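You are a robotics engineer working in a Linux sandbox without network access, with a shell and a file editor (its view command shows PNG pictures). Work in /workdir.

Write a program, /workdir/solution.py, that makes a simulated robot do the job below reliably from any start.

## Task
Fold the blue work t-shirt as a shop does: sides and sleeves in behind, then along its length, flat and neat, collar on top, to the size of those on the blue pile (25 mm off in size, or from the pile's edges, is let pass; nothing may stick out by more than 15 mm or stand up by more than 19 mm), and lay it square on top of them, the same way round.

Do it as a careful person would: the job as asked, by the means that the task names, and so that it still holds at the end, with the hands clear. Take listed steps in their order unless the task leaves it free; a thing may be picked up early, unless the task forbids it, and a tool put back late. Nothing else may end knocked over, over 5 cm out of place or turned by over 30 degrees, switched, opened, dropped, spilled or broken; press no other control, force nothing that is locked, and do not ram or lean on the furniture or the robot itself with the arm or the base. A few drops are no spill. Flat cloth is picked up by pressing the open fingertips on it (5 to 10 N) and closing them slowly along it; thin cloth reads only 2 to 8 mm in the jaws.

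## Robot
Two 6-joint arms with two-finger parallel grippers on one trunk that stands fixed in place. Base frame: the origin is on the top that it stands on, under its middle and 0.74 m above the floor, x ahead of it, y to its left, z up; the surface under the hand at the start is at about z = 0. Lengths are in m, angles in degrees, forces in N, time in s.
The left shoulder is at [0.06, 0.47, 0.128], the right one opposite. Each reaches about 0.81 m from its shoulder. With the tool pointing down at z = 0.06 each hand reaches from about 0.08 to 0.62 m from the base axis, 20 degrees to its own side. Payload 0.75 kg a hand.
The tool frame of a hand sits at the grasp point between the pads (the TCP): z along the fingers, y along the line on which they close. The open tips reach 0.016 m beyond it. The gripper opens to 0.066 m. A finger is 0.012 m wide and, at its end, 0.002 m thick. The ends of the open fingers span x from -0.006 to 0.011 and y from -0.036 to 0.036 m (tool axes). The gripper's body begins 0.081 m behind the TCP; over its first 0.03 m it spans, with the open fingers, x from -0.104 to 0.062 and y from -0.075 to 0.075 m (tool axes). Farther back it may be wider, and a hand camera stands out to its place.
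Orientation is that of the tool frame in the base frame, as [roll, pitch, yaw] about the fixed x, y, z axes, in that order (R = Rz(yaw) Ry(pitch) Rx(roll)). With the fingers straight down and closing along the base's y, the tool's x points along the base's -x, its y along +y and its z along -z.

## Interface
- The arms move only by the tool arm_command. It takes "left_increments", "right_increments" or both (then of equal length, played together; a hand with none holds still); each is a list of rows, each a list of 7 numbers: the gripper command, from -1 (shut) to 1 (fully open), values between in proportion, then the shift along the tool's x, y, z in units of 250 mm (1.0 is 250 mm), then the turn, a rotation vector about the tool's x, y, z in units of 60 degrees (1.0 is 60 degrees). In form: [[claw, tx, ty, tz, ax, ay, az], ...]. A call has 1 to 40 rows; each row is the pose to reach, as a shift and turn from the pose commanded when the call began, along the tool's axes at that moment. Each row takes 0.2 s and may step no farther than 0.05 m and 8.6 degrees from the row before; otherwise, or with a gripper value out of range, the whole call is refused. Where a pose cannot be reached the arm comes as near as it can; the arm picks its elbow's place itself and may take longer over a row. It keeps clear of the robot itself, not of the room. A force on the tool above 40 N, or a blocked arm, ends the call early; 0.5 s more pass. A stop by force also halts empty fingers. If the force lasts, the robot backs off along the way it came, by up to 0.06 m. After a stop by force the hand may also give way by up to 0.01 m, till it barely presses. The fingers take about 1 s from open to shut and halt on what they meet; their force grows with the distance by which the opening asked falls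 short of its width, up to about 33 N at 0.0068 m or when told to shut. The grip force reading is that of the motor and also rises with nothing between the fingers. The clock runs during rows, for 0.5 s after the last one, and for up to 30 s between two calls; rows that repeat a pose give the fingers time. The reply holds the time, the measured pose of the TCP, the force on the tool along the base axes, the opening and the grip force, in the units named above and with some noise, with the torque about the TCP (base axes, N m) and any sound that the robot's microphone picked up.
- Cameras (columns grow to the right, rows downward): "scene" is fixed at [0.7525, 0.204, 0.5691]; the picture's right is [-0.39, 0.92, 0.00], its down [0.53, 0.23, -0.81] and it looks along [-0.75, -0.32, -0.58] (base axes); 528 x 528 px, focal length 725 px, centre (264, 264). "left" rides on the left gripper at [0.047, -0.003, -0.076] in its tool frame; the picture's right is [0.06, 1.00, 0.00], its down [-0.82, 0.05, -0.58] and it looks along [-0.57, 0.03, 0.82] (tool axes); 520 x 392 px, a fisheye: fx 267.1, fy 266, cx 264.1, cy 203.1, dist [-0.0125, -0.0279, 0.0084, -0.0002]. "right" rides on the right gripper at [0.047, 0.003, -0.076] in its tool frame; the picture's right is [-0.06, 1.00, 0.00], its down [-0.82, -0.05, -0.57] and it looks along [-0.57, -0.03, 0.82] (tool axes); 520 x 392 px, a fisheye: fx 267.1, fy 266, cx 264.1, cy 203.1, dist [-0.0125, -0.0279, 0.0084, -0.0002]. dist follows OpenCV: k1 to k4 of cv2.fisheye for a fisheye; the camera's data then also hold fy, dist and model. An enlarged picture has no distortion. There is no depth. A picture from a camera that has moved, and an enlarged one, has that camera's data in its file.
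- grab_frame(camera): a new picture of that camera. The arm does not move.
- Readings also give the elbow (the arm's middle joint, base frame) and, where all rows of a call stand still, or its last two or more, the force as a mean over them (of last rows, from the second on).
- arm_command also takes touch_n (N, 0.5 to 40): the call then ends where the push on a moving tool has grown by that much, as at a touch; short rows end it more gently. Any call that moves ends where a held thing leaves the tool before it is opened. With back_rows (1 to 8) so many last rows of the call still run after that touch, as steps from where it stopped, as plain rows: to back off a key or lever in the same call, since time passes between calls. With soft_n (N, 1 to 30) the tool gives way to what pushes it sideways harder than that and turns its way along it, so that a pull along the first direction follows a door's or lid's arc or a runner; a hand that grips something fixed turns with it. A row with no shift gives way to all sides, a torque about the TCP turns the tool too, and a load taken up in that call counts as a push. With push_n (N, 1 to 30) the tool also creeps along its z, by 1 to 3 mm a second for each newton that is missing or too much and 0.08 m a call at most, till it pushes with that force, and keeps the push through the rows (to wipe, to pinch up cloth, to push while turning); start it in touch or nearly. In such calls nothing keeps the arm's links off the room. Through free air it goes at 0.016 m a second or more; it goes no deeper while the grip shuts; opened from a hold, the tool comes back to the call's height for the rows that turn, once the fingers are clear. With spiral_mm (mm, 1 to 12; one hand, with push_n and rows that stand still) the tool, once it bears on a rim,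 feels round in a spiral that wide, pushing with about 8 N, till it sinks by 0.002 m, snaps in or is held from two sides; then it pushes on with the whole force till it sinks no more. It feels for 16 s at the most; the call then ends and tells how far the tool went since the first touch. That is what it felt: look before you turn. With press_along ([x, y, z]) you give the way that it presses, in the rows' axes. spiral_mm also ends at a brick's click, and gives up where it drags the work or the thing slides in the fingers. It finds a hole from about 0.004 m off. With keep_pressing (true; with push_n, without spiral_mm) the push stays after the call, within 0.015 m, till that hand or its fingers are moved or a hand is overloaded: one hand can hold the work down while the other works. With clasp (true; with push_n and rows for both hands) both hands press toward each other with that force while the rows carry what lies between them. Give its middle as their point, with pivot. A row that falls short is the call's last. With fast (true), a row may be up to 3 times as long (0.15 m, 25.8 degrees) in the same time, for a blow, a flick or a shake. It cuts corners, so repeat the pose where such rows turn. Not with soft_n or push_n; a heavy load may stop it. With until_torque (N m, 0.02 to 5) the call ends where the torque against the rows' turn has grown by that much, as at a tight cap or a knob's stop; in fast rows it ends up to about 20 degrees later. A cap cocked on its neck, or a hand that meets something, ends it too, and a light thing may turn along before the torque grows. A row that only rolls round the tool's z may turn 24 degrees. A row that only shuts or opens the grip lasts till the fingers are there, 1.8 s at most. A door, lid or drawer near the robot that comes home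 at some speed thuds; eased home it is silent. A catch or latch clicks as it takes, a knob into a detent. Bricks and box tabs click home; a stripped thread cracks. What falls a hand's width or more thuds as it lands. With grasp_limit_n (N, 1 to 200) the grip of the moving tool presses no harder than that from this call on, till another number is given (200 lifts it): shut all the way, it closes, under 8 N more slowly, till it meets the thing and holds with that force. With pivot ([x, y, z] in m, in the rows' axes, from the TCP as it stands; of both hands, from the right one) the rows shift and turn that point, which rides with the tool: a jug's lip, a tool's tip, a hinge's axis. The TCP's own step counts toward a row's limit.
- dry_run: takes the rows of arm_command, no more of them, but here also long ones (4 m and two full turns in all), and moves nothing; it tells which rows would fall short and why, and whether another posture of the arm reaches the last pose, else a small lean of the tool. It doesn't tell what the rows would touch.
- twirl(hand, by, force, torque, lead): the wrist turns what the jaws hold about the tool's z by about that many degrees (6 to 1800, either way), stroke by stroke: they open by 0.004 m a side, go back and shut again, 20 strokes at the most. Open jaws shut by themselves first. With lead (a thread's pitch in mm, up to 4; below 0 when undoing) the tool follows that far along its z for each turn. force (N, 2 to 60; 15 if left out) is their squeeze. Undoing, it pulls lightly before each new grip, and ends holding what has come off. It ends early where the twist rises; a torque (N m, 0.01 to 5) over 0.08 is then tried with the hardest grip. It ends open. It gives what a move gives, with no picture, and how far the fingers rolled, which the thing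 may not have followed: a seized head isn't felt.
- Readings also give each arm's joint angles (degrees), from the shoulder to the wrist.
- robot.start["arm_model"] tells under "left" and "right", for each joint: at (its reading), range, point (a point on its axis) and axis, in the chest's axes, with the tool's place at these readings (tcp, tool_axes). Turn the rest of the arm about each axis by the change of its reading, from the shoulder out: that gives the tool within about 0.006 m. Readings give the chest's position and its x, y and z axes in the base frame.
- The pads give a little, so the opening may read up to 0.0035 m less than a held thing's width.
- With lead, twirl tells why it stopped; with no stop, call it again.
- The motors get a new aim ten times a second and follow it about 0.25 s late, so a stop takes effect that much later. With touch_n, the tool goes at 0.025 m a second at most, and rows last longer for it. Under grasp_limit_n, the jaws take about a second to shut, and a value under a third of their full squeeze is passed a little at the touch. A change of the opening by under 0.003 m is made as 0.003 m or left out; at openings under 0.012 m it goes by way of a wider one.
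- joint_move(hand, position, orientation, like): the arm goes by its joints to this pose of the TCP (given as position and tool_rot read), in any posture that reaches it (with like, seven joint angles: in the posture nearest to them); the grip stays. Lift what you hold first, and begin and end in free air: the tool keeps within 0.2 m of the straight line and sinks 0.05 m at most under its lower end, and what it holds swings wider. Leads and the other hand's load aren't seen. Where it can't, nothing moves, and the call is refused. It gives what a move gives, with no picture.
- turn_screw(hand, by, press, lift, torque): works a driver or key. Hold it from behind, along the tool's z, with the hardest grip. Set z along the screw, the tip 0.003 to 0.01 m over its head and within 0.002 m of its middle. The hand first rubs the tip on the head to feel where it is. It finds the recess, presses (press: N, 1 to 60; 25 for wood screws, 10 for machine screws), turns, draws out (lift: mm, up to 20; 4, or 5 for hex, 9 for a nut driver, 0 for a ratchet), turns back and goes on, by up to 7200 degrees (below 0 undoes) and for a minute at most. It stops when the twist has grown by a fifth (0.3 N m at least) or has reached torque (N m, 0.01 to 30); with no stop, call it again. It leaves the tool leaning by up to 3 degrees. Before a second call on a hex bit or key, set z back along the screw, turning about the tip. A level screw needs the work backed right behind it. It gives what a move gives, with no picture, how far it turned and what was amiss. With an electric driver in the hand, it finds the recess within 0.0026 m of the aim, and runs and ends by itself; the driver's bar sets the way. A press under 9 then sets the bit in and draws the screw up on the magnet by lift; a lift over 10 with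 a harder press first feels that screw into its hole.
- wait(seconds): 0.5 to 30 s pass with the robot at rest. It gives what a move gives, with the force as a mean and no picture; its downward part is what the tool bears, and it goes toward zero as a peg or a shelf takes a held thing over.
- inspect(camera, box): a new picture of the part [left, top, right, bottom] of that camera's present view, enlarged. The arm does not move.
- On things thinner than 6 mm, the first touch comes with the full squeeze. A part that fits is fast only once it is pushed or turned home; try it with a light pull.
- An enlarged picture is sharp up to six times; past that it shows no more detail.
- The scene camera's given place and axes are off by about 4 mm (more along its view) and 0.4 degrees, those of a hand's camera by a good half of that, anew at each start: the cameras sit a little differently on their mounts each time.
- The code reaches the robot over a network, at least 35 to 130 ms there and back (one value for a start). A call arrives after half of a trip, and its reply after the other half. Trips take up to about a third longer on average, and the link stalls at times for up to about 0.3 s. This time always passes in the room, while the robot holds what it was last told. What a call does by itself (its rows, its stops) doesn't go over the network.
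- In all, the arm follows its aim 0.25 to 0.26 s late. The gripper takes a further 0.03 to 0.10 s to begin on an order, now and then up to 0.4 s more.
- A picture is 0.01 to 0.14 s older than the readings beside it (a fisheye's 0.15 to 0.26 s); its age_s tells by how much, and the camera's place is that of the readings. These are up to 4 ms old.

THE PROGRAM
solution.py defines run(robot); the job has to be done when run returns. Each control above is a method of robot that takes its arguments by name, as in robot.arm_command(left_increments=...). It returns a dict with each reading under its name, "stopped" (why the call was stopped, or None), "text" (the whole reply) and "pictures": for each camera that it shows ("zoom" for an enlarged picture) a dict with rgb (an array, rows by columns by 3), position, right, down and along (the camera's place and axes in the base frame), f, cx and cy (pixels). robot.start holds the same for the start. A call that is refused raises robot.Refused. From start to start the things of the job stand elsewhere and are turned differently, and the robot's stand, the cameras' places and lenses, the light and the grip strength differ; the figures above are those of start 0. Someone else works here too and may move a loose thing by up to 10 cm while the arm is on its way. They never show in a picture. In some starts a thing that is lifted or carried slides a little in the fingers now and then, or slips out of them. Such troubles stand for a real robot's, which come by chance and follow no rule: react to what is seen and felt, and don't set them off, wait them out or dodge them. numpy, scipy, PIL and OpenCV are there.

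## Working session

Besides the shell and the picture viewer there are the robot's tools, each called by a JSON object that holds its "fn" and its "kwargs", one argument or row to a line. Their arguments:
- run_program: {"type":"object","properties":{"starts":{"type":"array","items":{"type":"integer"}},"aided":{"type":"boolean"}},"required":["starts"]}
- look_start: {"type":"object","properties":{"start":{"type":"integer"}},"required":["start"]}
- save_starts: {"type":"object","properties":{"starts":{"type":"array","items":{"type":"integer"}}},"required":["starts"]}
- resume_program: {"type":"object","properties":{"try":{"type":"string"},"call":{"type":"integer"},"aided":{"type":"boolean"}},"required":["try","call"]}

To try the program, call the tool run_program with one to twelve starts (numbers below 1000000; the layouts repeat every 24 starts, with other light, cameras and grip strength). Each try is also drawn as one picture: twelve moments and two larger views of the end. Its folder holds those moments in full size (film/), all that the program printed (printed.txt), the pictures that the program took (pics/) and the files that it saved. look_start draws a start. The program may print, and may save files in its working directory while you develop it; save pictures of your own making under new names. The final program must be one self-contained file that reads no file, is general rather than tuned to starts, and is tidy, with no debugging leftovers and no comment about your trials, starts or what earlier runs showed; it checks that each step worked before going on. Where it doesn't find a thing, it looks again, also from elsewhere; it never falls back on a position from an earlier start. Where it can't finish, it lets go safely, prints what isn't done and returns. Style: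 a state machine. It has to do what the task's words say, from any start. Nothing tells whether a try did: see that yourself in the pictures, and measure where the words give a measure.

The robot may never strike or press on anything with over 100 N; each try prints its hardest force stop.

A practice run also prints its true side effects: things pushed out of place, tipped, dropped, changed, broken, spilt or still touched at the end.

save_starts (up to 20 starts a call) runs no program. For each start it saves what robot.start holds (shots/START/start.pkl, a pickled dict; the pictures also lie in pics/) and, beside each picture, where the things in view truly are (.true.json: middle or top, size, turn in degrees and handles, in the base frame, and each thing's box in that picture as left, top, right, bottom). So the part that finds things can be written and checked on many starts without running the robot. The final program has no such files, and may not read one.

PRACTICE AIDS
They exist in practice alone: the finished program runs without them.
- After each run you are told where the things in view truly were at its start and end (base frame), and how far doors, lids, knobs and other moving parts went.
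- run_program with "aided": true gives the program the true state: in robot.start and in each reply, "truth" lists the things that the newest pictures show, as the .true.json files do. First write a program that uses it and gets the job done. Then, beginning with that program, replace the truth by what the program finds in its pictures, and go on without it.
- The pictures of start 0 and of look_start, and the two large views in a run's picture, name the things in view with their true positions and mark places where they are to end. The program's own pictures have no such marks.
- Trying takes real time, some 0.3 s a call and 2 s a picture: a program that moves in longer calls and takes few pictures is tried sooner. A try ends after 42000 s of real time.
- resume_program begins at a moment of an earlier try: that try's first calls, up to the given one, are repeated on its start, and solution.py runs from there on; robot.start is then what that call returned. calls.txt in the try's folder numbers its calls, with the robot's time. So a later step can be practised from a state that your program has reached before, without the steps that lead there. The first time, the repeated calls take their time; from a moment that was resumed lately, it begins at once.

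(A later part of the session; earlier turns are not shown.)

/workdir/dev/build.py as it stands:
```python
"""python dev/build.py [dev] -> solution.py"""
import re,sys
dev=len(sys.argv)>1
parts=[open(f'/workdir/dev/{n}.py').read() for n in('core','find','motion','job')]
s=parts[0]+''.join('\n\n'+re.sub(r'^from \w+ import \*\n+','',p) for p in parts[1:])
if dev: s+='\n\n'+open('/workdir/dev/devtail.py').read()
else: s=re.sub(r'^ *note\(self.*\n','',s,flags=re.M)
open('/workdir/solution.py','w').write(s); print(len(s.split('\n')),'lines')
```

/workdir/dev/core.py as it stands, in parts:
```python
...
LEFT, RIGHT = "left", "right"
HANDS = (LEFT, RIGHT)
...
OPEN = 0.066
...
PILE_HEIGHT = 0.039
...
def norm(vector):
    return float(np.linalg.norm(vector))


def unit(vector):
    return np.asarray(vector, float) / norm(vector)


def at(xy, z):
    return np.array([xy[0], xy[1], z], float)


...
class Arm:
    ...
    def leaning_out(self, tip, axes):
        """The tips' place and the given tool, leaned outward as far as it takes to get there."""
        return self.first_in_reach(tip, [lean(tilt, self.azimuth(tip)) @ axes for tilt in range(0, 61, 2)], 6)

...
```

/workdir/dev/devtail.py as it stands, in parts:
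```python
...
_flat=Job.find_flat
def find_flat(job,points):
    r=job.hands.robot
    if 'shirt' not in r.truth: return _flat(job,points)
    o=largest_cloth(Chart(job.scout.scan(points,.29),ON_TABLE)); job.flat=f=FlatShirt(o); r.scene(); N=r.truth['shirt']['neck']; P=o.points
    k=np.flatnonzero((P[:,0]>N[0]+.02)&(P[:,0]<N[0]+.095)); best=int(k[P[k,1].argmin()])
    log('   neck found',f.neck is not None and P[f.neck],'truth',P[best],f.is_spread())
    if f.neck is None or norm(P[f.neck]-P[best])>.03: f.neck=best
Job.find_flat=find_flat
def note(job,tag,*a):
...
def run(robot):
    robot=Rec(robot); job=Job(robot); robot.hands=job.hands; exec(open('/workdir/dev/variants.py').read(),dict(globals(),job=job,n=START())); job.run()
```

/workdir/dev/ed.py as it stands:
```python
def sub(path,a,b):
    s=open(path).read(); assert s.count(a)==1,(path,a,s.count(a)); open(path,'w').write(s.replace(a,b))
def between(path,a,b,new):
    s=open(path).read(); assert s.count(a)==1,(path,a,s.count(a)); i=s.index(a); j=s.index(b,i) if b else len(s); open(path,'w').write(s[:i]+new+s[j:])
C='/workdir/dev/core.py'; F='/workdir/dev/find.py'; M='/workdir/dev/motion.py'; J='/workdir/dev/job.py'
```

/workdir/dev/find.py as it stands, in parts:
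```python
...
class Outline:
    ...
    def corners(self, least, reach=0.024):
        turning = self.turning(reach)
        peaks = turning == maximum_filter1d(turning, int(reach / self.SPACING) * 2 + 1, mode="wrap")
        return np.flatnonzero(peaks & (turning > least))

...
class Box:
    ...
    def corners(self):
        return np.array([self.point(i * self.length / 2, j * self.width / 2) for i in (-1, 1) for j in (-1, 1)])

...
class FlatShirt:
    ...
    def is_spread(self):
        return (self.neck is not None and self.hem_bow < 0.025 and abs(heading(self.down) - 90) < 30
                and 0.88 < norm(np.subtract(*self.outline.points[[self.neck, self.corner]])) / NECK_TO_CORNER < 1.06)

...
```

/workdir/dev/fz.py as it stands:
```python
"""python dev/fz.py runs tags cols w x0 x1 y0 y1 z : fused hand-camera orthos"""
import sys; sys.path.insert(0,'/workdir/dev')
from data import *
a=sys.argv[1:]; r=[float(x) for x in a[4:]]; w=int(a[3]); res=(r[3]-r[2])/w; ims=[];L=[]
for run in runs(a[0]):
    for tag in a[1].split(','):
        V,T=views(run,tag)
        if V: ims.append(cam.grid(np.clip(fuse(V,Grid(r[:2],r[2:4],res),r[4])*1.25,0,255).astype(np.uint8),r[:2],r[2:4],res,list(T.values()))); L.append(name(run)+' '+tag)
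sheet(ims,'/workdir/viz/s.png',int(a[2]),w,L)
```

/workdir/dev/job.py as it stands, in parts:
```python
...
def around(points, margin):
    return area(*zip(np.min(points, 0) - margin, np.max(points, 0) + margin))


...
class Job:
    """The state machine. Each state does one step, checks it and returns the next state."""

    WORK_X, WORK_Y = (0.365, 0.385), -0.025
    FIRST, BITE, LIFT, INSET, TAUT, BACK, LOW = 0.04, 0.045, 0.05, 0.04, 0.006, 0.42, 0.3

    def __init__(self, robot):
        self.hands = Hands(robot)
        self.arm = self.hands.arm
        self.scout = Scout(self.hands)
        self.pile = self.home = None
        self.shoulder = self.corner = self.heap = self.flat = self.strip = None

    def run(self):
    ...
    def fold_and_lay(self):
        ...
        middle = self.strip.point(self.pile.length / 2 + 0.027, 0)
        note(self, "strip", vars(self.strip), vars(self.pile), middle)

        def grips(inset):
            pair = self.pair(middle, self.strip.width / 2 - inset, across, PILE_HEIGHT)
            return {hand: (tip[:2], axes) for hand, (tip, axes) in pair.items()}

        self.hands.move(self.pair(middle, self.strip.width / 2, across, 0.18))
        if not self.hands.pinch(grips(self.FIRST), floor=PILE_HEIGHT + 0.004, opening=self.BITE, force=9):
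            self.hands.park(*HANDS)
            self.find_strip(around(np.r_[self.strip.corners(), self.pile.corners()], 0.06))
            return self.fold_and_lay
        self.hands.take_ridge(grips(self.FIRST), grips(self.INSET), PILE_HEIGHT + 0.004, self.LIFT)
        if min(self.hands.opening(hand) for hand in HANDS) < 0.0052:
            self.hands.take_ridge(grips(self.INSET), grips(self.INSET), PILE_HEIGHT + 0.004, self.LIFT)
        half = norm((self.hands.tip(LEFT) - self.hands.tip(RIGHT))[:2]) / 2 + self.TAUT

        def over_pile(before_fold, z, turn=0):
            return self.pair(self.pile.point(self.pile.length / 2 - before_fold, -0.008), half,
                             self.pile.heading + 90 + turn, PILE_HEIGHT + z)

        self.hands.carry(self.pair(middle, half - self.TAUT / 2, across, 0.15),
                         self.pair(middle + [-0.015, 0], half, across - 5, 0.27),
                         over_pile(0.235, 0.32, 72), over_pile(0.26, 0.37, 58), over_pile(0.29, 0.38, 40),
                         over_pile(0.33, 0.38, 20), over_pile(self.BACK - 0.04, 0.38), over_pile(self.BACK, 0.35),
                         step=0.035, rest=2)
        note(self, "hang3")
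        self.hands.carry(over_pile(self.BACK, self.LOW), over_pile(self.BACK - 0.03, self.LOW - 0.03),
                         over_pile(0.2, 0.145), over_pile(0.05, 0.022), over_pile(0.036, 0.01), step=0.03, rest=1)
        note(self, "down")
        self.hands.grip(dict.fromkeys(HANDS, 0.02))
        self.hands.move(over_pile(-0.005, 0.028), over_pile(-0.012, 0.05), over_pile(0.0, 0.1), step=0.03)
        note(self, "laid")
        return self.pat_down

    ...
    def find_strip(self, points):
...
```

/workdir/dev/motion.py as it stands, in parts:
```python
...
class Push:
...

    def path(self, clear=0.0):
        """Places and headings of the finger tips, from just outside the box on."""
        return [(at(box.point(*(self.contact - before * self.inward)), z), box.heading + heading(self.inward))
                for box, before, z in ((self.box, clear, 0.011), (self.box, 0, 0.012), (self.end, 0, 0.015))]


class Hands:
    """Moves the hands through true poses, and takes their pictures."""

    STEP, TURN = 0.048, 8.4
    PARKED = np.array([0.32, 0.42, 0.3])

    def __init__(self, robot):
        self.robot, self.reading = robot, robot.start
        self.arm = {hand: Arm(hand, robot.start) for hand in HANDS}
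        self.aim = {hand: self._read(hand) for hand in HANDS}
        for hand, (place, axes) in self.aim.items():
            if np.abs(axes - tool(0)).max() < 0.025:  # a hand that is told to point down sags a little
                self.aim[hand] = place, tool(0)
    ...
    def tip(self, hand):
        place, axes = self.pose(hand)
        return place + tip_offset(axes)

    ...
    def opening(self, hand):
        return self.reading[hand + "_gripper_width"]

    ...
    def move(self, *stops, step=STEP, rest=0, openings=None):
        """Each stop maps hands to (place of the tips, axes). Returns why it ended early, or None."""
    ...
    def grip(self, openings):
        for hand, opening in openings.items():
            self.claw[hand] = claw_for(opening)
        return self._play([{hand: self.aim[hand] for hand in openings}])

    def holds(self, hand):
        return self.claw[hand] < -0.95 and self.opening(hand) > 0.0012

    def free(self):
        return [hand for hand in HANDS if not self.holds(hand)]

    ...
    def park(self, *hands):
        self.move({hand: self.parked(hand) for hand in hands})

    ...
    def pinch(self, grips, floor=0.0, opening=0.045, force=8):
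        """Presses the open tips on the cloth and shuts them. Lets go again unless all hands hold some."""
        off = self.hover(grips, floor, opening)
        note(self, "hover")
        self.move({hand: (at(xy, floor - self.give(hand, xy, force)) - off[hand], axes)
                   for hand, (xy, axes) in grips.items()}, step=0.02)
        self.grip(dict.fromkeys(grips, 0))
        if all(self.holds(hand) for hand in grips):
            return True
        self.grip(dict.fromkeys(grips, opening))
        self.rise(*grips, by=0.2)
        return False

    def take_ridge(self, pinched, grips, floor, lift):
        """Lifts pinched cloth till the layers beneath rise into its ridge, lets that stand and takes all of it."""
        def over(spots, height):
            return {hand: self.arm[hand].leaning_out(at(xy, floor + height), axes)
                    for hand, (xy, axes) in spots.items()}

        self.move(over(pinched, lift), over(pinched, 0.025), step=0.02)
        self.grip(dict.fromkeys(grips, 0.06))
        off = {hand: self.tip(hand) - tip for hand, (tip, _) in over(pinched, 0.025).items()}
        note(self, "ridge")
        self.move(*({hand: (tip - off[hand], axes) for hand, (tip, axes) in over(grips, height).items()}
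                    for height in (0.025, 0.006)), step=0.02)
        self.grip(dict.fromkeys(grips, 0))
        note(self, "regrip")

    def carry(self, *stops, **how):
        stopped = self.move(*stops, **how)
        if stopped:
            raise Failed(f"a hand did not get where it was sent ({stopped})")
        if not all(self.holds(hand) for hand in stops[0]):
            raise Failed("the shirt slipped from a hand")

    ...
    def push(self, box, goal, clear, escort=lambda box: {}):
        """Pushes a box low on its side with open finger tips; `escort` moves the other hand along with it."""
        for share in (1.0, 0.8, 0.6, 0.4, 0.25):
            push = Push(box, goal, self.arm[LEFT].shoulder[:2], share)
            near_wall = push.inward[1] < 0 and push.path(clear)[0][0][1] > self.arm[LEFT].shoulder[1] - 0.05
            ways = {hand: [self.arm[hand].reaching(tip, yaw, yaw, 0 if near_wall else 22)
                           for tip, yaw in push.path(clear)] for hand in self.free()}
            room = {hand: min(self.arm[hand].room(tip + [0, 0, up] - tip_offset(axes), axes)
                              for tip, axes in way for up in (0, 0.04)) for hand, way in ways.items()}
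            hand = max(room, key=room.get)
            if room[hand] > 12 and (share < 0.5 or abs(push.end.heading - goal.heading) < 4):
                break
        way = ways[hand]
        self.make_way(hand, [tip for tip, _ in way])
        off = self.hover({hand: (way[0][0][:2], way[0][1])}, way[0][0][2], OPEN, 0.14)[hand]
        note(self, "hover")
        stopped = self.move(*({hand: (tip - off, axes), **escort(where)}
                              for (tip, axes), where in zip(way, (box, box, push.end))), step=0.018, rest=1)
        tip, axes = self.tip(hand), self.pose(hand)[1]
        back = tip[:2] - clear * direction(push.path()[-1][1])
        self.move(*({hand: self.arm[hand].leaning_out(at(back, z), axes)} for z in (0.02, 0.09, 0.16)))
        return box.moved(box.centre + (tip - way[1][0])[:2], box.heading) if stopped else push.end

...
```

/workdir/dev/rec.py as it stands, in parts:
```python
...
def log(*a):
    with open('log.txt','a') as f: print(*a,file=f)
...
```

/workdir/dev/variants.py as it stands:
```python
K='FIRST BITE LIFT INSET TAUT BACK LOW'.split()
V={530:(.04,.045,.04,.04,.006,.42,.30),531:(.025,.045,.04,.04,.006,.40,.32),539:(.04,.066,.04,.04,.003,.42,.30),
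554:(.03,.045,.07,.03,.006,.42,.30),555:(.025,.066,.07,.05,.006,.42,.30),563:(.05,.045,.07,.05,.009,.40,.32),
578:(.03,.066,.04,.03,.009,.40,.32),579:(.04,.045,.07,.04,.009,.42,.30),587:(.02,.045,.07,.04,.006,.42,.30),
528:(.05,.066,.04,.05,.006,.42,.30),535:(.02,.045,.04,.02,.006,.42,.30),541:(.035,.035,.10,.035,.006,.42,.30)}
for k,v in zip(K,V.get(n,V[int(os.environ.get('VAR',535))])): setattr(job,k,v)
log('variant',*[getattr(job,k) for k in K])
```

```bash
cd /workdir
cat dev/gap.py dev/tips.py; python dev/gap.py 026,027 | cut -c1-250
```

```text
"""python dev/gap.py runs: distance of the tips while both hold in the last fold; tip heights at push ends"""
import sys; sys.path.insert(0,'/workdir/dev')
from tips import *
for run in runs(sys.argv[1]):
    arms=arms_of(run); out=[]; pz=[]
    for n,tag,rd in pickle.load(open(run+'/hist.pkl','rb')):
        T=[tips(arms,rd,h)[0] for h in HANDS]
        if tag in('strip','hang3','ridge','regrip','sweepin') and all(rd[h+'_gripper_width']<.012 for h in HANDS): out.append('%d(z%d,%d)'%(norm(T[0]-T[1])*1e3,T[0][2]*1e3,T[1][2]*1e3))
        if tag=='push':
            for h,t in zip(HANDS,T):
                if t[2]<.027: pz.append('%s%d/%d'%(h[0],t[2]*1e3,abs(tips(arms,rd,h)[1][2,1])*33))
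    print(name(run),*out[-4:],'| push',*pz)
"""python dev/tips.py runs tags : calibrated finger tip places per call"""
import sys; sys.path.insert(0,'/workdir/dev')
from data import *
def tips(arms,rd,h):
    a=arms[h]; p,R=a.corrected(a.joints(rd),np.array(rd[h+'_position']),Rotation.from_euler('xyz',rd[h+'_tool_rot'],degrees=True).as_matrix())
    return p+tip_offset(R),R
if __name__=='__main__':
  for run in runs(sys.argv[1]):
    arms=arms_of(run); print(run); last=None
    for n,tag,rd in pickle.load(open(run+'/hist.pkl','rb')):
        if tag in sys.argv[2].split(','):
            for h in HANDS:
                t,R=tips(arms,rd,h)
                if t[2]<float(sys.argv[3]): print('  ',n,tag,h[0],t,'dz fingers %.3f'%(R[2,1]*.066),'tilt %.0f'%np.degrees(np.arccos(-R[2,2])),'F',np.round(rd[h+'_wrist_force']),'w',rd[h+'_gripper_width'],'STOP' if rd['stopped'] else '')
481 125(z42,41) 125(z42,41) 123(z429,422) 121(z50,45) | push l12/0 l17/0 l12/0 r11/0 l12/0 l9/0
482 145(z41,40) 150(z42,41) 140(z418,421) 146(z49,45) | push l8/0 r13/0 l13/0
483 162(z39,40) 160(z39,40) 159(z425,421) 160(z46,47) | push l10/0 l13/0 r12/0
484 155(z42,41) 168(z43,43) 167(z425,432) 163(z50,50) | push l12/0 l8/0 r9/0 l9/0 l11/0
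487 115(z42,38) 125(z42,38) 124(z422,424) 123(z47,45) | push l12/0 l16/0 r10/0 l12/0 r7/0 l11/0 r8/0 l12/0 r11/0
489 155(z44,42) 155(z427,427) 149(z51,49) | push l15/0 l11/0 r9/0 l19/0
490 176(z43,40) 175(z43,39) 179(z43,37) 173(z42,36) | push l17/0 l13/0
491 160(z41,38) 158(z41,37) 161(z41,38) 160(z41,37) | push l9/0 l10/0
492 121(z42,42) 133(z42,42) 132(z428,422) 128(z402,399) | push l14/0 l19/0 l19/0 l17/0
506 114(z41,38) 117(z41,39) 110(z420,427) 114(z49,48) | push l13/0 r11/0
507 102(z43,44) 98(z424,420) 97(z47,45) | push l12/0 l11/0 r10/0 r11/0
515 112(z43,38) 110(z42,37) 109(z426,422) 103(z49,47) | push l13/0 l9/0 r6/0
528 172(z56,59) 172(z59,53) 175(z382,385) 168(z51,52) | push l10/0 l14/0 r10/0 l7/0
530 186(z56,60) 187(z54,58) 189(z381,387) 195(z47,45) | push l15/0 l11/0 r15/0
531 202(z63,42) 201(z59,60) 201(z62,50) 213(z390,383) | push l10/0 l12/0
535 246(z383,385) 239(z500,500) 841(z305,303) 420(z393,302) | push l11/0 l14/0
539 183(z56,55) 187(z59,60) 183(z385,381) 186(z47,49) | push l7/0 l10/0 r3/0 l10/0
541 201(z58,64) 205(z53,47) 209(z383,382) 209(z46,48) | push l9/0 l13/0 r2/0 l0/0
554 198(z54,65) 197(z58,51) 197(z382,386) 203(z49,46) | push l8/0 r5/0
555 167(z63,54) 174(z47,55) 176(z382,382) 177(z46,47) | push l5/0 l13/0 r2/0 r9/0
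563 170(z60,59) 171(z56,49) 179(z383,384) 177(z45,49) | push l9/0 l7/0 r6/0 r6/0
578 214(z58,57) 219(z54,46) 227(z383,388) 227(z50,46) | push l8/0 r6/0
579 184(z53,57) 185(z60,54) 192(z381,383) 190(z49,48) | push l5/0 l8/0 r3/0 r11/0
587 186(z57,65) 187(z58,55) 190(z385,384) 192(z43,48) | push l7/0 l8/0 r2/0 r6/0 l9/0
```

```bash
cd /workdir && mkdir -p dev/old027 && cp dev/{core,find,motion,job,devtail,variants}.py dev/old027/ && python - <<'E'
import sys; sys.path.insert(0,'dev')
from ed import *
between(M,'    def take_ridge(','    def carry(','''    def take_ridge(self, pinched, grips, lift, shift, above):
        """Lifts pinched cloth till the layers beneath rise into its ridge, lets that stand and takes all of it."""
        def over(spots, height, along=0.0):
            return {hand: self.arm[hand].leaning_out(
                at(xy + along * way, self.pressed[hand] + height) - self.off[hand], axes)
                for hand, (xy, axes) in spots.items()}

        way = unit(pinched[LEFT][1][:2, 1])
        sways = [over(pinched, lift, shift), over(pinched, lift, -shift), over(pinched, lift)] if shift else []
        self.move(over(pinched, lift + 0.015), *sways, over(pinched, 0.028), step=0.015)
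        self.grip(dict.fromkeys(grips, 0.06))
        note(self, "ridge")
        self.move(over(grips, 0.028), over(grips, above), step=0.012)
        self.grip(dict.fromkeys(grips, 0))
        note(self, "regrip")

''')
sub(M,'''        self.grip(dict.fromkeys(grips, 0))
        if all(self.holds(hand) for hand in grips):''','''        self.grip(dict.fromkeys(grips, 0))
        self.off, self.pressed = off, {hand: self.tip(hand)[2] for hand in grips}
        if all(self.holds(hand) for hand in grips):''')
sub(M,'''    def path(self, clear=0.0):''','''    def path(self, clear=0.0, sag=0.0):''')
sub(M,'((self.box, clear, 0.011), (self.box, 0, 0.012), (self.end, 0, 0.015))','((self.box, clear, 0.011), (self.box, 0, 0.012), (self.end, 0, 0.012 + sag))')
sub(M,'for tip, yaw in push.path(clear)] for hand in self.free()}','for tip, yaw in push.path(clear, self.SAG[hand])] for hand in self.free()}')
sub(M,'''    PARKED = np''','''    SAG = {LEFT: 0.004, RIGHT: 0.007}
    PARKED = np''')
sub(J,'''    FIRST, BITE, LIFT, INSET, TAUT, BACK, LOW = 0.04, 0.045, 0.05, 0.04, 0.006, 0.42, 0.3
''','''    FIRST, LIFT, SHIFT, INSET, ABOVE, DEEP = 0.045, 0.09, 0.0, 0.045, 0.005, 0.02
    TAUT, BACK, LOW = 0.007, 0.41, 0.31
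''')
between(J,'        if not self.hands.pinch(grips(self.FIRST)','        half = norm(','''        if not self.hands.pinch(grips(self.FIRST), floor=PILE_HEIGHT + 0.004, opening=OPEN, force=13):
            self.hands.park(*HANDS)
            self.find_strip(around(np.r_[self.strip.corners(), self.pile.corners()], 0.06))
            return self.fold_and_lay
        self.hands.take_ridge(grips(self.FIRST), grips(self.INSET), self.LIFT, self.SHIFT, self.ABOVE)
        if min(self.hands.opening(hand) for hand in HANDS) < 0.0058:
            self.hands.take_ridge(grips(self.INSET), grips(self.INSET), 0.05, 0, 0.0)
        deep = self.DEEP
''')
between(J,'        self.hands.carry(over_pile(self.BACK, self.LOW)','        note(self, "laid")','''        self.hands.carry(over_pile(self.BACK, self.LOW - deep), over_pile(self.BACK - 0.03, self.LOW - 0.03 - deep),
                         over_pile(0.2 + deep / 2, 0.145 - deep / 2), over_pile(0.035 + deep, 0.025),
                         over_pile(0.017 + deep, 0.012), step=0.03, rest=1)
        note(self, "down")
        self.hands.grip(dict.fromkeys(HANDS, 0.024))
        self.hands.move(over_pile(-0.012, 0.03), over_pile(-0.02, 0.05), over_pile(0.0, 0.1), step=0.03)
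''')
sub('dev/devtail.py',"    if f.neck is None or norm(P[f.neck]-P[best])>.03: f.neck=best\n","    if not f.is_spread(): _flat(job,points)\n")
open('dev/variants.py','w').write('''K='FIRST LIFT SHIFT INSET ABOVE DEEP'.split()
V={606:(.045,.05,0,.045,.005,.005),608:(.045,.09,0,.045,.005,.02),614:(.045,.13,0,.045,.007,.035),
615:(.045,.04,.03,.045,.005,.02),616:(.03,.09,0,.05,.005,.02),617:(.03,.04,.03,.05,.005,.02),
618:(.055,.09,0,.055,.005,.02),619:(.055,.04,.03,.055,.005,.02),620:(.035,.09,0,.035,.005,.02),
621:(.045,.09,0,.045,.0,.025),622:(.06,.09,0,.04,.005,.02),623:(.045,.05,.045,.045,.007,.035)}
for k,v in zip(K,V.get(n,V[int(os.environ.get('VAR',623))])): setattr(job,k,v)
log('variant',*[getattr(job,k) for k in K])
''')
E
python dev/build.py dev; cat dev/fake2.py | head -60; time python dev/fake2.py 6 8 14 17 19 21 22 23 2>&1 | tail -40
```

```text
1293 lines
"""kinematic dry run with synthetic charts: python dev/fake2.py layouts"""
import sys,os,pickle,importlib.util,cv2,collections; sys.path.insert(0,'/workdir/dev')
import numpy as np
from fake import Fake
from kin import *
W=pickle.load(open('/workdir/dev/worlds.pk','rb'))
def go(n):
    d=f'/tmp/fake_start{n}'; os.system(f'rm -rf {d}; mkdir {d}'); os.chdir(d)
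    sp=importlib.util.spec_from_file_location('sol','/workdir/solution.py'); m=importlib.util.module_from_spec(sp); sp.loader.exec_module(m)
    w={'pile':m.Box(**W[n][0]),'shirt':W[n][1],'tag':''}; end=W[n][2]; Real=m.Chart; rng=np.random.default_rng(n+int(os.environ.get('SEED',0)))
    class Chart(Real):
        def __init__(s,views,z,grid=Real.GRID):
            s.grid=G=grid; M=np.zeros(G.xy.shape[:2],np.uint8); B=w['pile']; L,H=B.length/2,B.width/2
            pile=np.array([B.point(*p) for p in((L,H),(L,-H),(-L+.03,-H),(-L,-.075),(-L+.015,0),(-L,.075),(-L+.03,H))])
            for P in(pile,w['shirt']):
                if P is not None: cv2.fillPoly(M,[np.rint((np.array(P)-G.origin)/G.cell)[:,::-1].astype(np.int32)],1)
            s.share=M*1.; s.seen=M<9; s.dark=G.xy[...,1]<end
    m.Chart=Chart; m.Calibration.solve=lambda s:999; m.Hands.look=lambda s,h:w.__setitem__('looks',w.get('looks',0)+1)
    note=m.note; times=[]
    def hook(job,tag,*a):
        if tag=='hover': return
        w['tag']=tag; y=w['pile'].centre[1]; times.append(f"{tag}:{f.r['time_s']:.0f}")
        if tag=='slide_heap': w['shirt']=w['shirt']+(lambda s:s)(m.unit(job.arm['left'].shoulder[:2]-job.corner)*(job.arm['left'].radius(job.corner)-.68))*np.clip((w['shirt'][:,1:]-job.shoulder[1])/.2,.25,1)
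        if tag=='rested': w['shirt']=None
        if tag=='up': w['shirt']=np.array([(.57,0),(.55,-.56),(.36,-.65),(.29,-.625),(.18,-.62),(.17,0)])+[0,y+.28]
        if tag=='plan': w['pile']=w['pile'].moved(a[0]+rng.normal(0,.008,2),a[1]+rng.normal(0,3))
        if tag=='hang2': w['shirt']=np.array([(.48,.26),(.48,-.38),(.41,-.415),(.34,-.40),(.27,-.415),(.20,-.38),(.20,.26)])+[0,y]
        if tag=='hang3': w['shirt']=None
        note(job,tag,*a)
    m.note=hook
    f=Fake(218); out=[]; import builtins,fake
    fake.print=lambda *a:out.append(w['tag']+' '+' '.join(map(str,a)))
    cmd=f.arm_command; arm=m.Arm('left',f.start)
    def command(**k):
        r=dict(cmd(**k),text=''); q=arm.joints(r); e=arm.shoulder+(m.rot_z(-q[0])@m.rot_y(q[1]+arm.CRANK))[:,2]*arm.UPPER
        if e[1]>end+1.44-.1: out.append(f"{w['tag']} elbow {e.round(2)} wall {end+1.44:.2f}")
        return r
    f.arm_command=command
    m.run(f); print('==',n,'time',f.r['time_s'],'calls',f.n,'looks',w['looks'],'pushes',open('log.txt').read().count('## plan'))
    if os.environ.get('T'): print(*times)
    for o in out[:int(os.environ.get('N',6))]: print('   ',o)
for n in sys.argv[1:]: go(int(n))
== 6 time 199.6 calls 80 looks 45 pushes 4
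== 8 time 190.4 calls 80 looks 45 pushes 4
== 14 time 173.0 calls 73 looks 41 pushes 2
== 17 time 200.6 calls 83 looks 46 pushes 4
== 19 time 190.2 calls 78 looks 43 pushes 4
== 21 time 195.0 calls 79 looks 44 pushes 4
== 22 time 231.0 calls 94 looks 50 pushes 7
== 23 time 172.4 calls 75 looks 44 pushes 2
real	0m16.469s
user	0m16.392s
sys	0m0.224s
```

{"fn": "run_program", "kwargs": {
  "starts": [606,608,614,615,616,617,618,619,620,621,622,623],
  "aided": true
}}

```text
start 606: the program ran to its end; ended at 208 s after 135 calls; force stops 0; side effects: crew pile was pushed out of place; picture: runs/031_start606/film.png
truly, at the start (base frame, m): blue work t-shirt middle [0.307, -0.012, 0.021], its own corners (two of the hem, then the upper outer ends) [[0.547, 0.145, 0.012], [0.464, 0.004, 0.002], [0.221, -0.179, 0.008], [0.333, 0.058, 0.035]], the middle of its top edge [0.249, -0.204, 0.002], 23% lying open; folded blue work t-shirt middle [0.371, 0.451, 0.029], turned 98.0 degrees; folded blue work t-shirt middle [0.357, 0.436, 0.009], turned 96.0 degrees
truly, at the end (base frame, m): blue work t-shirt middle [0.271, -0.058, 0.072], its own corners (two of the hem, then the upper outer ends) [[0.366, -0.165, 0.041], [0.221, 0.004, 0.041], [0.27, -0.065, 0.04], [0.284, -0.064, 0.05]], the middle of its top edge [0.26, -0.092, 0.041], 13% lying open; folded blue work t-shirt middle [0.393, -0.05, 0.029], turned 86.0 degrees; folded blue work t-shirt middle [0.381, -0.028, 0.009], turned 87.0 degrees
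Not done: a hand did not get where it was sent (out of reach)

start 608: the program ran to its end; ended at 268 s after 196 calls; force stops 0; side effects: none; picture: runs/031_start608/film.png
truly, at the start (base frame, m): blue work t-shirt middle [0.356, -0.064, 0.021], its own corners (two of the hem, then the upper outer ends) [[0.577, 0.119, 0.012], [0.51, -0.031, 0.002], [0.29, -0.241, 0.008], [0.374, 0.008, 0.035]], the middle of its top edge [0.321, -0.262, 0.002], 23% lying open; folded blue work t-shirt middle [0.407, 0.389, 0.029], turned 87.0 degrees; folded blue work t-shirt middle [0.391, 0.389, 0.009], turned 85.0 degrees
truly, at the end (base frame, m): blue work t-shirt middle [0.435, 0.402, 0.05], its own corners (two of the hem, then the upper outer ends) [[0.302, 0.285, 0.047], [0.326, 0.494, 0.044], [0.336, 0.446, 0.049], [0.337, 0.378, 0.054]], the middle of its top edge [0.252, 0.416, 0.041], 33% lying open

start 614: the program ran to its end; ended at 308 s after 229 calls; force stops 0; side effects: none; picture: runs/031_start614/film.png
truly, at the start (base frame, m): blue work t-shirt middle [0.347, -0.236, 0.021], its own corners (two of the hem, then the upper outer ends) [[0.593, -0.089, 0.012], [0.504, -0.227, 0.002], [0.254, -0.4, 0.008], [0.376, -0.168, 0.035]], the middle of its top edge [0.282, -0.426, 0.002], 23% lying open; folded blue work t-shirt middle [0.319, 0.23, 0.029], turned 85.0 degrees; folded blue work t-shirt middle [0.302, 0.233, 0.009], turned 82.0 degrees
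truly, at the end (base frame, m): blue work t-shirt middle [0.36, 0.236, 0.051], its own corners (two of the hem, then the upper outer ends) [[0.216, 0.108, 0.044], [0.294, 0.355, 0.052], [0.212, 0.312, 0.043], [0.273, 0.243, 0.053]], the middle of its top edge [0.165, 0.216, 0.041], 32% lying open

start 615: the program ran to its end; ended at 276 s after 204 calls; force stops 0; side effects: none; picture: runs/031_start615/film.png
truly, at the start (base frame, m): blue work t-shirt middle [0.314, -0.015, 0.021], its own corners (two of the hem, then the upper outer ends) [[0.516, 0.188, 0.012], [0.464, 0.032, 0.002], [0.264, -0.197, 0.008], [0.325, 0.058, 0.035]], the middle of its top edge [0.297, -0.215, 0.002], 23% lying open; folded blue work t-shirt middle [0.364, 0.386, 0.029], turned 90.0 degrees; folded blue work t-shirt middle [0.347, 0.382, 0.009], turned 88.0 degrees
truly, at the end (base frame, m): blue work t-shirt middle [0.39, 0.39, 0.05], its own corners (two of the hem, then the upper outer ends) [[0.282, 0.262, 0.046], [0.247, 0.464, 0.044], [0.274, 0.357, 0.045], [0.287, 0.346, 0.059]], the middle of its top edge [0.215, 0.342, 0.041], 31% lying open

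start 616: the program ran to its end; ended at 209 s after 145 calls; force stops 0; side effects: crew pile was pushed out of place; picture: runs/031_start616/film.png
truly, at the start (base frame, m): blue work t-shirt middle [0.35, -0.02, 0.021], its own corners (two of the hem, then the upper outer ends) [[0.584, 0.145, 0.012], [0.505, 0.001, 0.002], [0.269, -0.191, 0.008], [0.373, 0.051, 0.035]], the middle of its top edge [0.298, -0.214, 0.002], 23% lying open
truly, at the end (base frame, m): blue work t-shirt middle [0.252, -0.032, 0.064], its own corners (two of the hem, then the upper outer ends) [[0.334, -0.098, 0.044], [0.222, 0.057, 0.027], [0.21, 0.038, 0.008], [0.246, -0.051, 0.048]], the middle of its top edge [0.277, -0.063, 0.041], 15% lying open; folded blue work t-shirt middle [0.395, -0.05, 0.029], turned 86.0 degrees; folded blue work t-shirt middle [0.381, -0.018, 0.009], turned 86.0 degrees
Not done: a hand did not get where it was sent (out of reach)

start 617: the program ran to its end; ended at 266 s after 185 calls; force stops 0; side effects: none; picture: runs/031_start617/film.png
truly, at the start (base frame, m): blue work t-shirt middle [0.348, -0.252, 0.021], its own corners (two of the hem, then the upper outer ends) [[0.606, -0.127, 0.012], [0.505, -0.256, 0.002], [0.241, -0.407, 0.008], [0.383, -0.186, 0.035]], the middle of its top edge [0.266, -0.435, 0.002], 23% lying open; folded blue work t-shirt middle [0.363, 0.292, 0.029], turned 85.0 degrees; folded blue work t-shirt middle [0.346, 0.295, 0.009], turned 83.0 degrees
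truly, at the end (base frame, m): blue work t-shirt middle [0.378, 0.284, 0.049], its own corners (two of the hem, then the upper outer ends) [[0.242, 0.162, 0.044], [0.279, 0.416, 0.051], [0.228, 0.374, 0.045], [0.258, 0.277, 0.044]], the middle of its top edge [0.196, 0.299, 0.041], 33% lying open

start 618: the program ran to its end; ended at 274 s after 198 calls; force stops 0; side effects: none; picture: runs/031_start618/film.png
truly, at the start (base frame, m): blue work t-shirt middle [0.297, -0.106, 0.021], its own corners (two of the hem, then the upper outer ends) [[0.39, 0.165, 0.012], [0.411, 0.002, 0.002], [0.331, -0.292, 0.008], [0.275, -0.035, 0.035]], the middle of its top edge [0.368, -0.294, 0.002], 23% lying open
truly, at the end (base frame, m): blue work t-shirt middle [0.403, 0.396, 0.048], its own corners (two of the hem, then the upper outer ends) [[0.281, 0.343, 0.044], [0.287, 0.524, 0.046], [0.302, 0.414, 0.053], [0.264, 0.396, 0.04]], the middle of its top edge [0.214, 0.403, 0.041], 32% lying open

start 619: the program ran to its end; ended at 295 s after 219 calls; force stops 0; side effects: none; picture: runs/031_start619/film.png
truly, at the start (base frame, m): blue work t-shirt middle [0.373, -0.006, 0.021], its own corners (two of the hem, then the upper outer ends) [[0.606, 0.161, 0.012], [0.529, 0.016, 0.002], [0.294, -0.178, 0.008], [0.396, 0.064, 0.035]], the middle of its top edge [0.324, -0.201, 0.002], 23% lying open; folded blue work t-shirt middle [0.362, 0.41, 0.029], turned 79.0 degrees; folded blue work t-shirt middle [0.346, 0.408, 0.009], turned 77.0 degrees
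truly, at the end (base frame, m): blue work t-shirt middle [0.394, 0.408, 0.052], its own corners (two of the hem, then the upper outer ends) [[0.241, 0.312, 0.041], [0.3, 0.525, 0.044], [0.322, 0.436, 0.048], [0.292, 0.409, 0.05]], the middle of its top edge [0.215, 0.446, 0.041], 30% lying open

start 620: the program ran to its end; ended at 307 s after 211 calls; force stops 0; side effects: none; picture: runs/031_start620/film.png
truly, at the start (base frame, m): blue work t-shirt middle [0.25, -0.03, 0.021], its own corners (two of the hem, then the upper outer ends) [[0.435, 0.189, 0.012], [0.396, 0.03, 0.002], [0.215, -0.215, 0.008], [0.255, 0.044, 0.035]], the middle of its top edge [0.25, -0.231, 0.002], 23% lying open; folded blue work t-shirt middle [0.36, 0.464, 0.029], turned 89.0 degrees; folded blue work t-shirt middle [0.343, 0.463, 0.009], turned 86.0 degrees
truly, at the end (base frame, m): blue work t-shirt middle [0.383, 0.46, 0.05], its own corners (two of the hem, then the upper outer ends) [[0.264, 0.312, 0.044], [0.25, 0.516, 0.044], [0.262, 0.454, 0.044], [0.267, 0.383, 0.053]], the middle of its top edge [0.197, 0.476, 0.041], 33% lying open

start 621: the program ran to its end; ended at 270 s after 192 calls; force stops 0; side effects: none; picture: runs/031_start621/film.png
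truly, at the start (base frame, m): blue work t-shirt middle [0.374, 0.018, 0.021], its own corners (two of the hem, then the upper outer ends) [[0.578, 0.22, 0.012], [0.524, 0.065, 0.002], [0.323, -0.164, 0.008], [0.386, 0.091, 0.035]], the middle of its top edge [0.356, -0.182, 0.002], 23% lying open
truly, at the end (base frame, m): blue work t-shirt middle [0.405, 0.561, 0.05], its own corners (two of the hem, then the upper outer ends) [[0.284, 0.429, 0.041], [0.281, 0.593, 0.048], [0.293, 0.564, 0.052], [0.309, 0.55, 0.045]], the middle of its top edge [0.224, 0.536, 0.041], 32% lying open

start 622: the program ran to its end; ended at 327 s after 230 calls; force stops 0; side effects: none; picture: runs/031_start622/film.png
truly, at the start (base frame, m): blue work t-shirt middle [0.408, -0.001, 0.021], its own corners (two of the hem, then the upper outer ends) [[0.596, 0.216, 0.012], [0.554, 0.057, 0.002], [0.372, -0.186, 0.008], [0.414, 0.073, 0.035]], the middle of its top edge [0.406, -0.202, 0.002], 23% lying open; folded blue work t-shirt middle [0.356, 0.535, 0.029], turned 90.0 degrees; folded blue work t-shirt middle [0.339, 0.531, 0.009], turned 87.0 degrees
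truly, at the end (base frame, m): blue work t-shirt middle [0.395, 0.538, 0.05], its own corners (two of the hem, then the upper outer ends) [[0.275, 0.457, 0.043], [0.301, 0.642, 0.043], [0.285, 0.543, 0.052], [0.275, 0.503, 0.051]], the middle of its top edge [0.211, 0.552, 0.041], 32% lying open
Not done: the pile could not be pushed back to its place

start 623: the program ran to its end; ended at 286 s after 214 calls; force stops 0; side effects: none; picture: runs/031_start623/film.png
truly, at the start (base frame, m): blue work t-shirt middle [0.361, -0.145, 0.021], its own corners (two of the hem, then the upper outer ends) [[0.605, 0.006, 0.012], [0.517, -0.133, 0.002], [0.27, -0.31, 0.008], [0.389, -0.076, 0.035]], the middle of its top edge [0.298, -0.335, 0.002], 23% lying open; folded blue work t-shirt middle [0.329, 0.21, 0.029], turned 81.0 degrees; folded blue work t-shirt middle [0.313, 0.21, 0.009], turned 79.0 degrees
truly, at the end (base frame, m): blue work t-shirt middle [0.367, 0.213, 0.049], its own corners (two of the hem, then the upper outer ends) [[0.23, 0.094, 0.038], [0.248, 0.366, 0.044], [0.214, 0.282, 0.049], [0.288, 0.209, 0.046]], the middle of its top edge [0.191, 0.242, 0.041], 31% lying open
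```

```bash
cd /workdir; python dev/res.py 031 2>&1 | grep -v 'strip own' | cut -c1-230; python dev/gap.py 031; python dev/fz.py 031 sweep 5 360 .1 .6 -.26 .21 .05; grep -B3 -A3 'reach' runs/031_start606/log.txt runs/031_start616/log.txt | cut -c1-330
```

```text
== 606 0.045 0.05 0 0.045 0.005 0.005 Not done: a hand did not get where it was sent (out of reach)
   pinch L4.5R6.7 L4.5R6.3 L7.5R7.5 L7.3R7.3 | strip 0.26 | laid top
   
== 608 0.045 0.09 0 0.045 0.005 0.02 
   pinch L5.0R4.7 L5.0R4.3 L6.8R6.8 L6.5R6.5 L6.8R6.8 | strip 0.28 | laid top 0.076
   sides -169|155 -160|153 -151|147 -140|146 len -187|184 N(-174,-1) own (-112,-126)(-110,83)(-95,36)(-86,-31) quad (180,-130)(170,149)(-175,149)(-137,-174) top 0.076
== 614 0.045 0.13 0 0.045 0.007 0.035 
   pinch L4.2R3.0 L4.2R3.0 L8.0R4.6 L8.0R4.6 L9.9R4.9 L8.7R4.6 L8.7R4.6 | strip 0.264 | laid top 0.099
   sides -140|164 -169|154 -165|154 -146|137 len -168|222 N(-150,-36) own (-87,-140)(-35,114)(-113,65)(-45,1) quad (201,-130)(209,119)(-131,169)(-149,-117) top 0.083
== 615 0.045 0.04 0.03 0.045 0.005 0.02 
   pinch L4.3R6.9 L4.3R6.8 L7.2R6.9 L6.9R6.8 L7.3R7.2 | strip 0.268 | laid top 0.083
   sides -167|148 -170|153 -153|144 -135|140 len -194|193 N(-169,-23) own (-113,-113)(-120,93)(-109,-17)(-96,-30) quad (192,-117)(172,133)(-164,149)(-122,-164) top 0.074
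== 616 0.03 0.09 0 0.05 0.005 0.02 Not done: a hand did not get where it was sent (out of reach)
   pinch L6.1R4.7 L3.2R4.3 L4.3R7.2 L4.0R7.2 L5.0R7.9 L4.7R7.6 | strip 0.28 | laid top
   
== 617 0.03 0.04 0.03 0.05 0.005 0.02 
   pinch L3.8R2.4 L3.8R2.4 L6.3R7.0 L5.3R6.6 L5.3R7.0 | strip 0.266 | laid top 0.077
   sides -164|152 -167|150 -148|151 -128|135 len -201|183 N(-186,0) own (-120,-133)(-119,126)(-163,76)(-122,-13) quad (177,-120)(155,133)(-144,196)(-138,-173) top 0.076
== 618 0.055 0.09 0 0.055 0.005 0.02 
   pinch L7.8R4.9 L6.8R4.7 L8.0R7.6 L7.0R7.2 L7.2R8.0 | strip 0.272 | laid top 0.075
   sides -168|150 -175|144 -156|137 -140|135 len -193|196 N(-173,-28) own (-99,-79)(-117,101)(-88,-6)(-122,-28) quad (194,-124)(172,137)(-145,153)(-131,-184) top 0.071
== 619 0.055 0.04 0.03 0.055 0.005 0.02 
   pinch L6.8R4.4 L6.6R4.2 L9.5R6.2 L8.6R6.2 L8.8R6.2 | strip 0.278 | laid top 0.08
   sides -136|165 -140|159 -136|159 -136|145 len -172|212 N(-147,40) own (-114,-93)(-65,122)(-38,34)(-68,6) quad (213,126)(-130,152)(-139,-136)(169,-144) top 0.079
== 620 0.035 0.09 0 0.035 0.005 0.02 
   pinch L6.2R4.1 L4.4R3.7 L6.4R6.9 L6.2R6.2 L6.7R6.9 | strip 0.27 | laid top 0.077
   sides -158|171 -153|174 -146|161 -142|145 len -184|190 N(-182,32) own (-123,-134)(-127,68)(-119,6)(-117,-64) quad (178,136)(-170,153)(-152,-162)(160,-135) top 0.072
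== 621 0.045 0.09 0 0.045 0.0 0.025 
   pinch L7.4R6.9 L7.1R6.7 L7.4R6.9 L6.9R6.7 L7.6R6.9 | strip 0.272 | laid top 0.076
   sides -170|160 -168|153 -153|149 -146|133 len -178|196 N(-163,-3) own (-117,-118)(-101,47)(-92,18)(-77,1) quad (184,-135)(180,138)(-148,165)(-122,-166) top 0.073
== 622 0.06 0.09 0 0.04 0.005 0.02 Not done: the pile could not be pushed back to its place
   pinch L6.1R6.1 L4.8R4.8 L7.1R7.1 L7.1R7.1 L7.5R7.5 | strip 0.283 | laid top 0.072
   sides -163|167 -161|164 -152|148 -147|134 len -192|192 N(-172,9) own (-109,-87)(-85,100)(-100,1)(-109,-40) quad (189,125)(-131,172)(-172,-143)(174,-151) top 0.07
== 623 0.045 0.05 0.045 0.045 0.007 0.035 
   pinch L3.8R7.8 L3.7R7.1 L7.6R9.7 L6.7R8.3 L7.1R9.2 | strip 0.274 | laid top 0.074
   sides -165|171 -162|163 -153|145 -134|132 len -176|210 N(-154,-10) own (-83,-151)(-124,122)(-139,33)(-53,-23) quad (209,-125)(170,128)(-138,181)(-105,-174) top 0.074
606 170(z41,42) 171(z58,66) 171(z44,44) 176(z415,413) | push l8/0 l18/0 l9/0
608 191(z60,68) 188(z44,42) 195(z386,385) 195(z52,51) | push l13/0 l10/0 r14/0 l15/0 l3/0
614 173(z58,65) 175(z42,44) 175(z381,382) 183(z50,52) | push l15/0 r12/0 r12/0 l7/0 r10/0 l8/0 r9/0
615 179(z57,74) 177(z44,47) 183(z383,385) 183(z53,52) | push l10/0 l15/0 l11/0 r16/0 r16/0 l5/0
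616 179(z49,44) 179(z67,58) 179(z48,44) 183(z418,410) | push l14/0 l22/0 l10/0
617 206(z74,72) 164(z62,44) 166(z380,383) 167(z53,50) | push l9/0 l10/0 r7/0
618 159(z70,66) 159(z48,42) 167(z384,383) 162(z55,50) | push l16/0 l15/0 r11/0 r11/0 l3/0
619 170(z56,66) 167(z44,43) 171(z386,384) 171(z54,52) | push l11/0 l17/0 r17/0 l3/0 l0/0 l7/0 l6/0 l9/0
620 201(z62,67) 197(z44,44) 202(z383,388) 202(z51,52) | push l10/0 l18/0 l9/0 r14/0 l8/0 l5/0 l5/0
621 182(z57,70) 180(z44,42) 185(z386,387) 184(z53,53) | push l12/0 l10/0 r15/0 l3/0 l7/0
622 163(z64,63) 198(z45,43) 199(z385,383) 199(z54,52) | push l13/0 l14/0 r13/0 l6/0 l3/0 l11/0 l10/0 l9/0 l11/0
623 184(z54,69) 180(z42,49) 184(z386,385) 184(z53,55) | push l17/0 r8/0 r8/0 l11/0 r10/0
runs/031_start606/log.txt-[126 t=187.8 real=3115] ridge L[ 0.254 -0.083  0.059] F[  4 -19   4] w0.0597 R[ 0.428 -0.09   0.064] F[3 3 3] w0.0600 
runs/031_start606/log.txt-[127 t=193.4 real=3359] ridge L[ 0.254 -0.083  0.06 ] F[ 1 -5  0] w0.0075 R[ 0.428 -0.091  0.061] F[-2  0  2] w0.0075 
runs/031_start606/log.txt-[131 t=198.1 real=3551] regrip L[0.218 0.026 0.439] F[ 1  0 -1] w0.0073 R[ 0.322 -0.131  0.427] F[6 6 6] w0.0073 
runs/031_start606/log.txt:     text: left hand out of reach, approached as far as the arm can: row 18 (row 18: the arm is stretched; short by 0.002 m and 4.0 degrees)
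runs/031_start606/log.txt-[132 t=199.8 real=3607] regrip L[0.218 0.026 0.44 ] F[-1  3 -4] w0.0660 R[ 0.322 -0.133  0.428] F[-3 -4 -8] w0.0660 
runs/031_start606/log.txt-[133 t=201.5 real=3642] regrip L[0.212 0.033 0.551] F[ 4 -8 11] w0.0660 R[ 0.315 -0.141  0.543] F[ 6  6 12] w0.0660 
runs/031_start606/log.txt-[134 t=205.5 real=3645] regrip L[0.317 0.405 0.323] F[ 0 -1  2] w0.0660 R[ 0.313 -0.427  0.323] F[1 1 3] w0.0660 
--
runs/031_start616/log.txt-[136 t=188.8 real=3691] ridge L[ 0.247 -0.087  0.062] F[  1 -13   9] w0.0598 R[ 0.428 -0.084  0.059] F[ 4  2 12] w0.0590 
runs/031_start616/log.txt-[137 t=194.3 real=3938] ridge L[ 0.248 -0.087  0.062] F[ 2 -8  6] w0.0050 R[ 0.429 -0.083  0.059] F[-4 -5  8] w0.0079 
runs/031_start616/log.txt-[141 t=199.1 real=4118] regrip L[0.223 0.042 0.435] F[-1  5 -5] w0.0047 R[ 0.304 -0.121  0.425] F[6 7 5] w0.0076 
runs/031_start616/log.txt:     text: left hand out of reach, approached as far as the arm can: row 20 (row 20: the arm is stretched; short by 0.003 m and 7.0 degrees)
runs/031_start616/log.txt-[142 t=201.1 real=4181] regrip L[0.223 0.042 0.435] F[-1  4 -2] w0.0655 R[ 0.303 -0.121  0.426] F[-4 -4 -7] w0.0659 
runs/031_start616/log.txt-[143 t=202.7 real=4205] regrip L[0.218 0.048 0.546] F[  4 -10  12] w0.0655 R[ 0.295 -0.13   0.544] F[3 4 9] w0.0659 
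runs/031_start616/log.txt-[144 t=206.2 real=4207] regrip L[0.325 0.413 0.319] F[1 0 3] w0.0655 R[ 0.32  -0.422  0.322] F[0 0 3] w0.0659 
```

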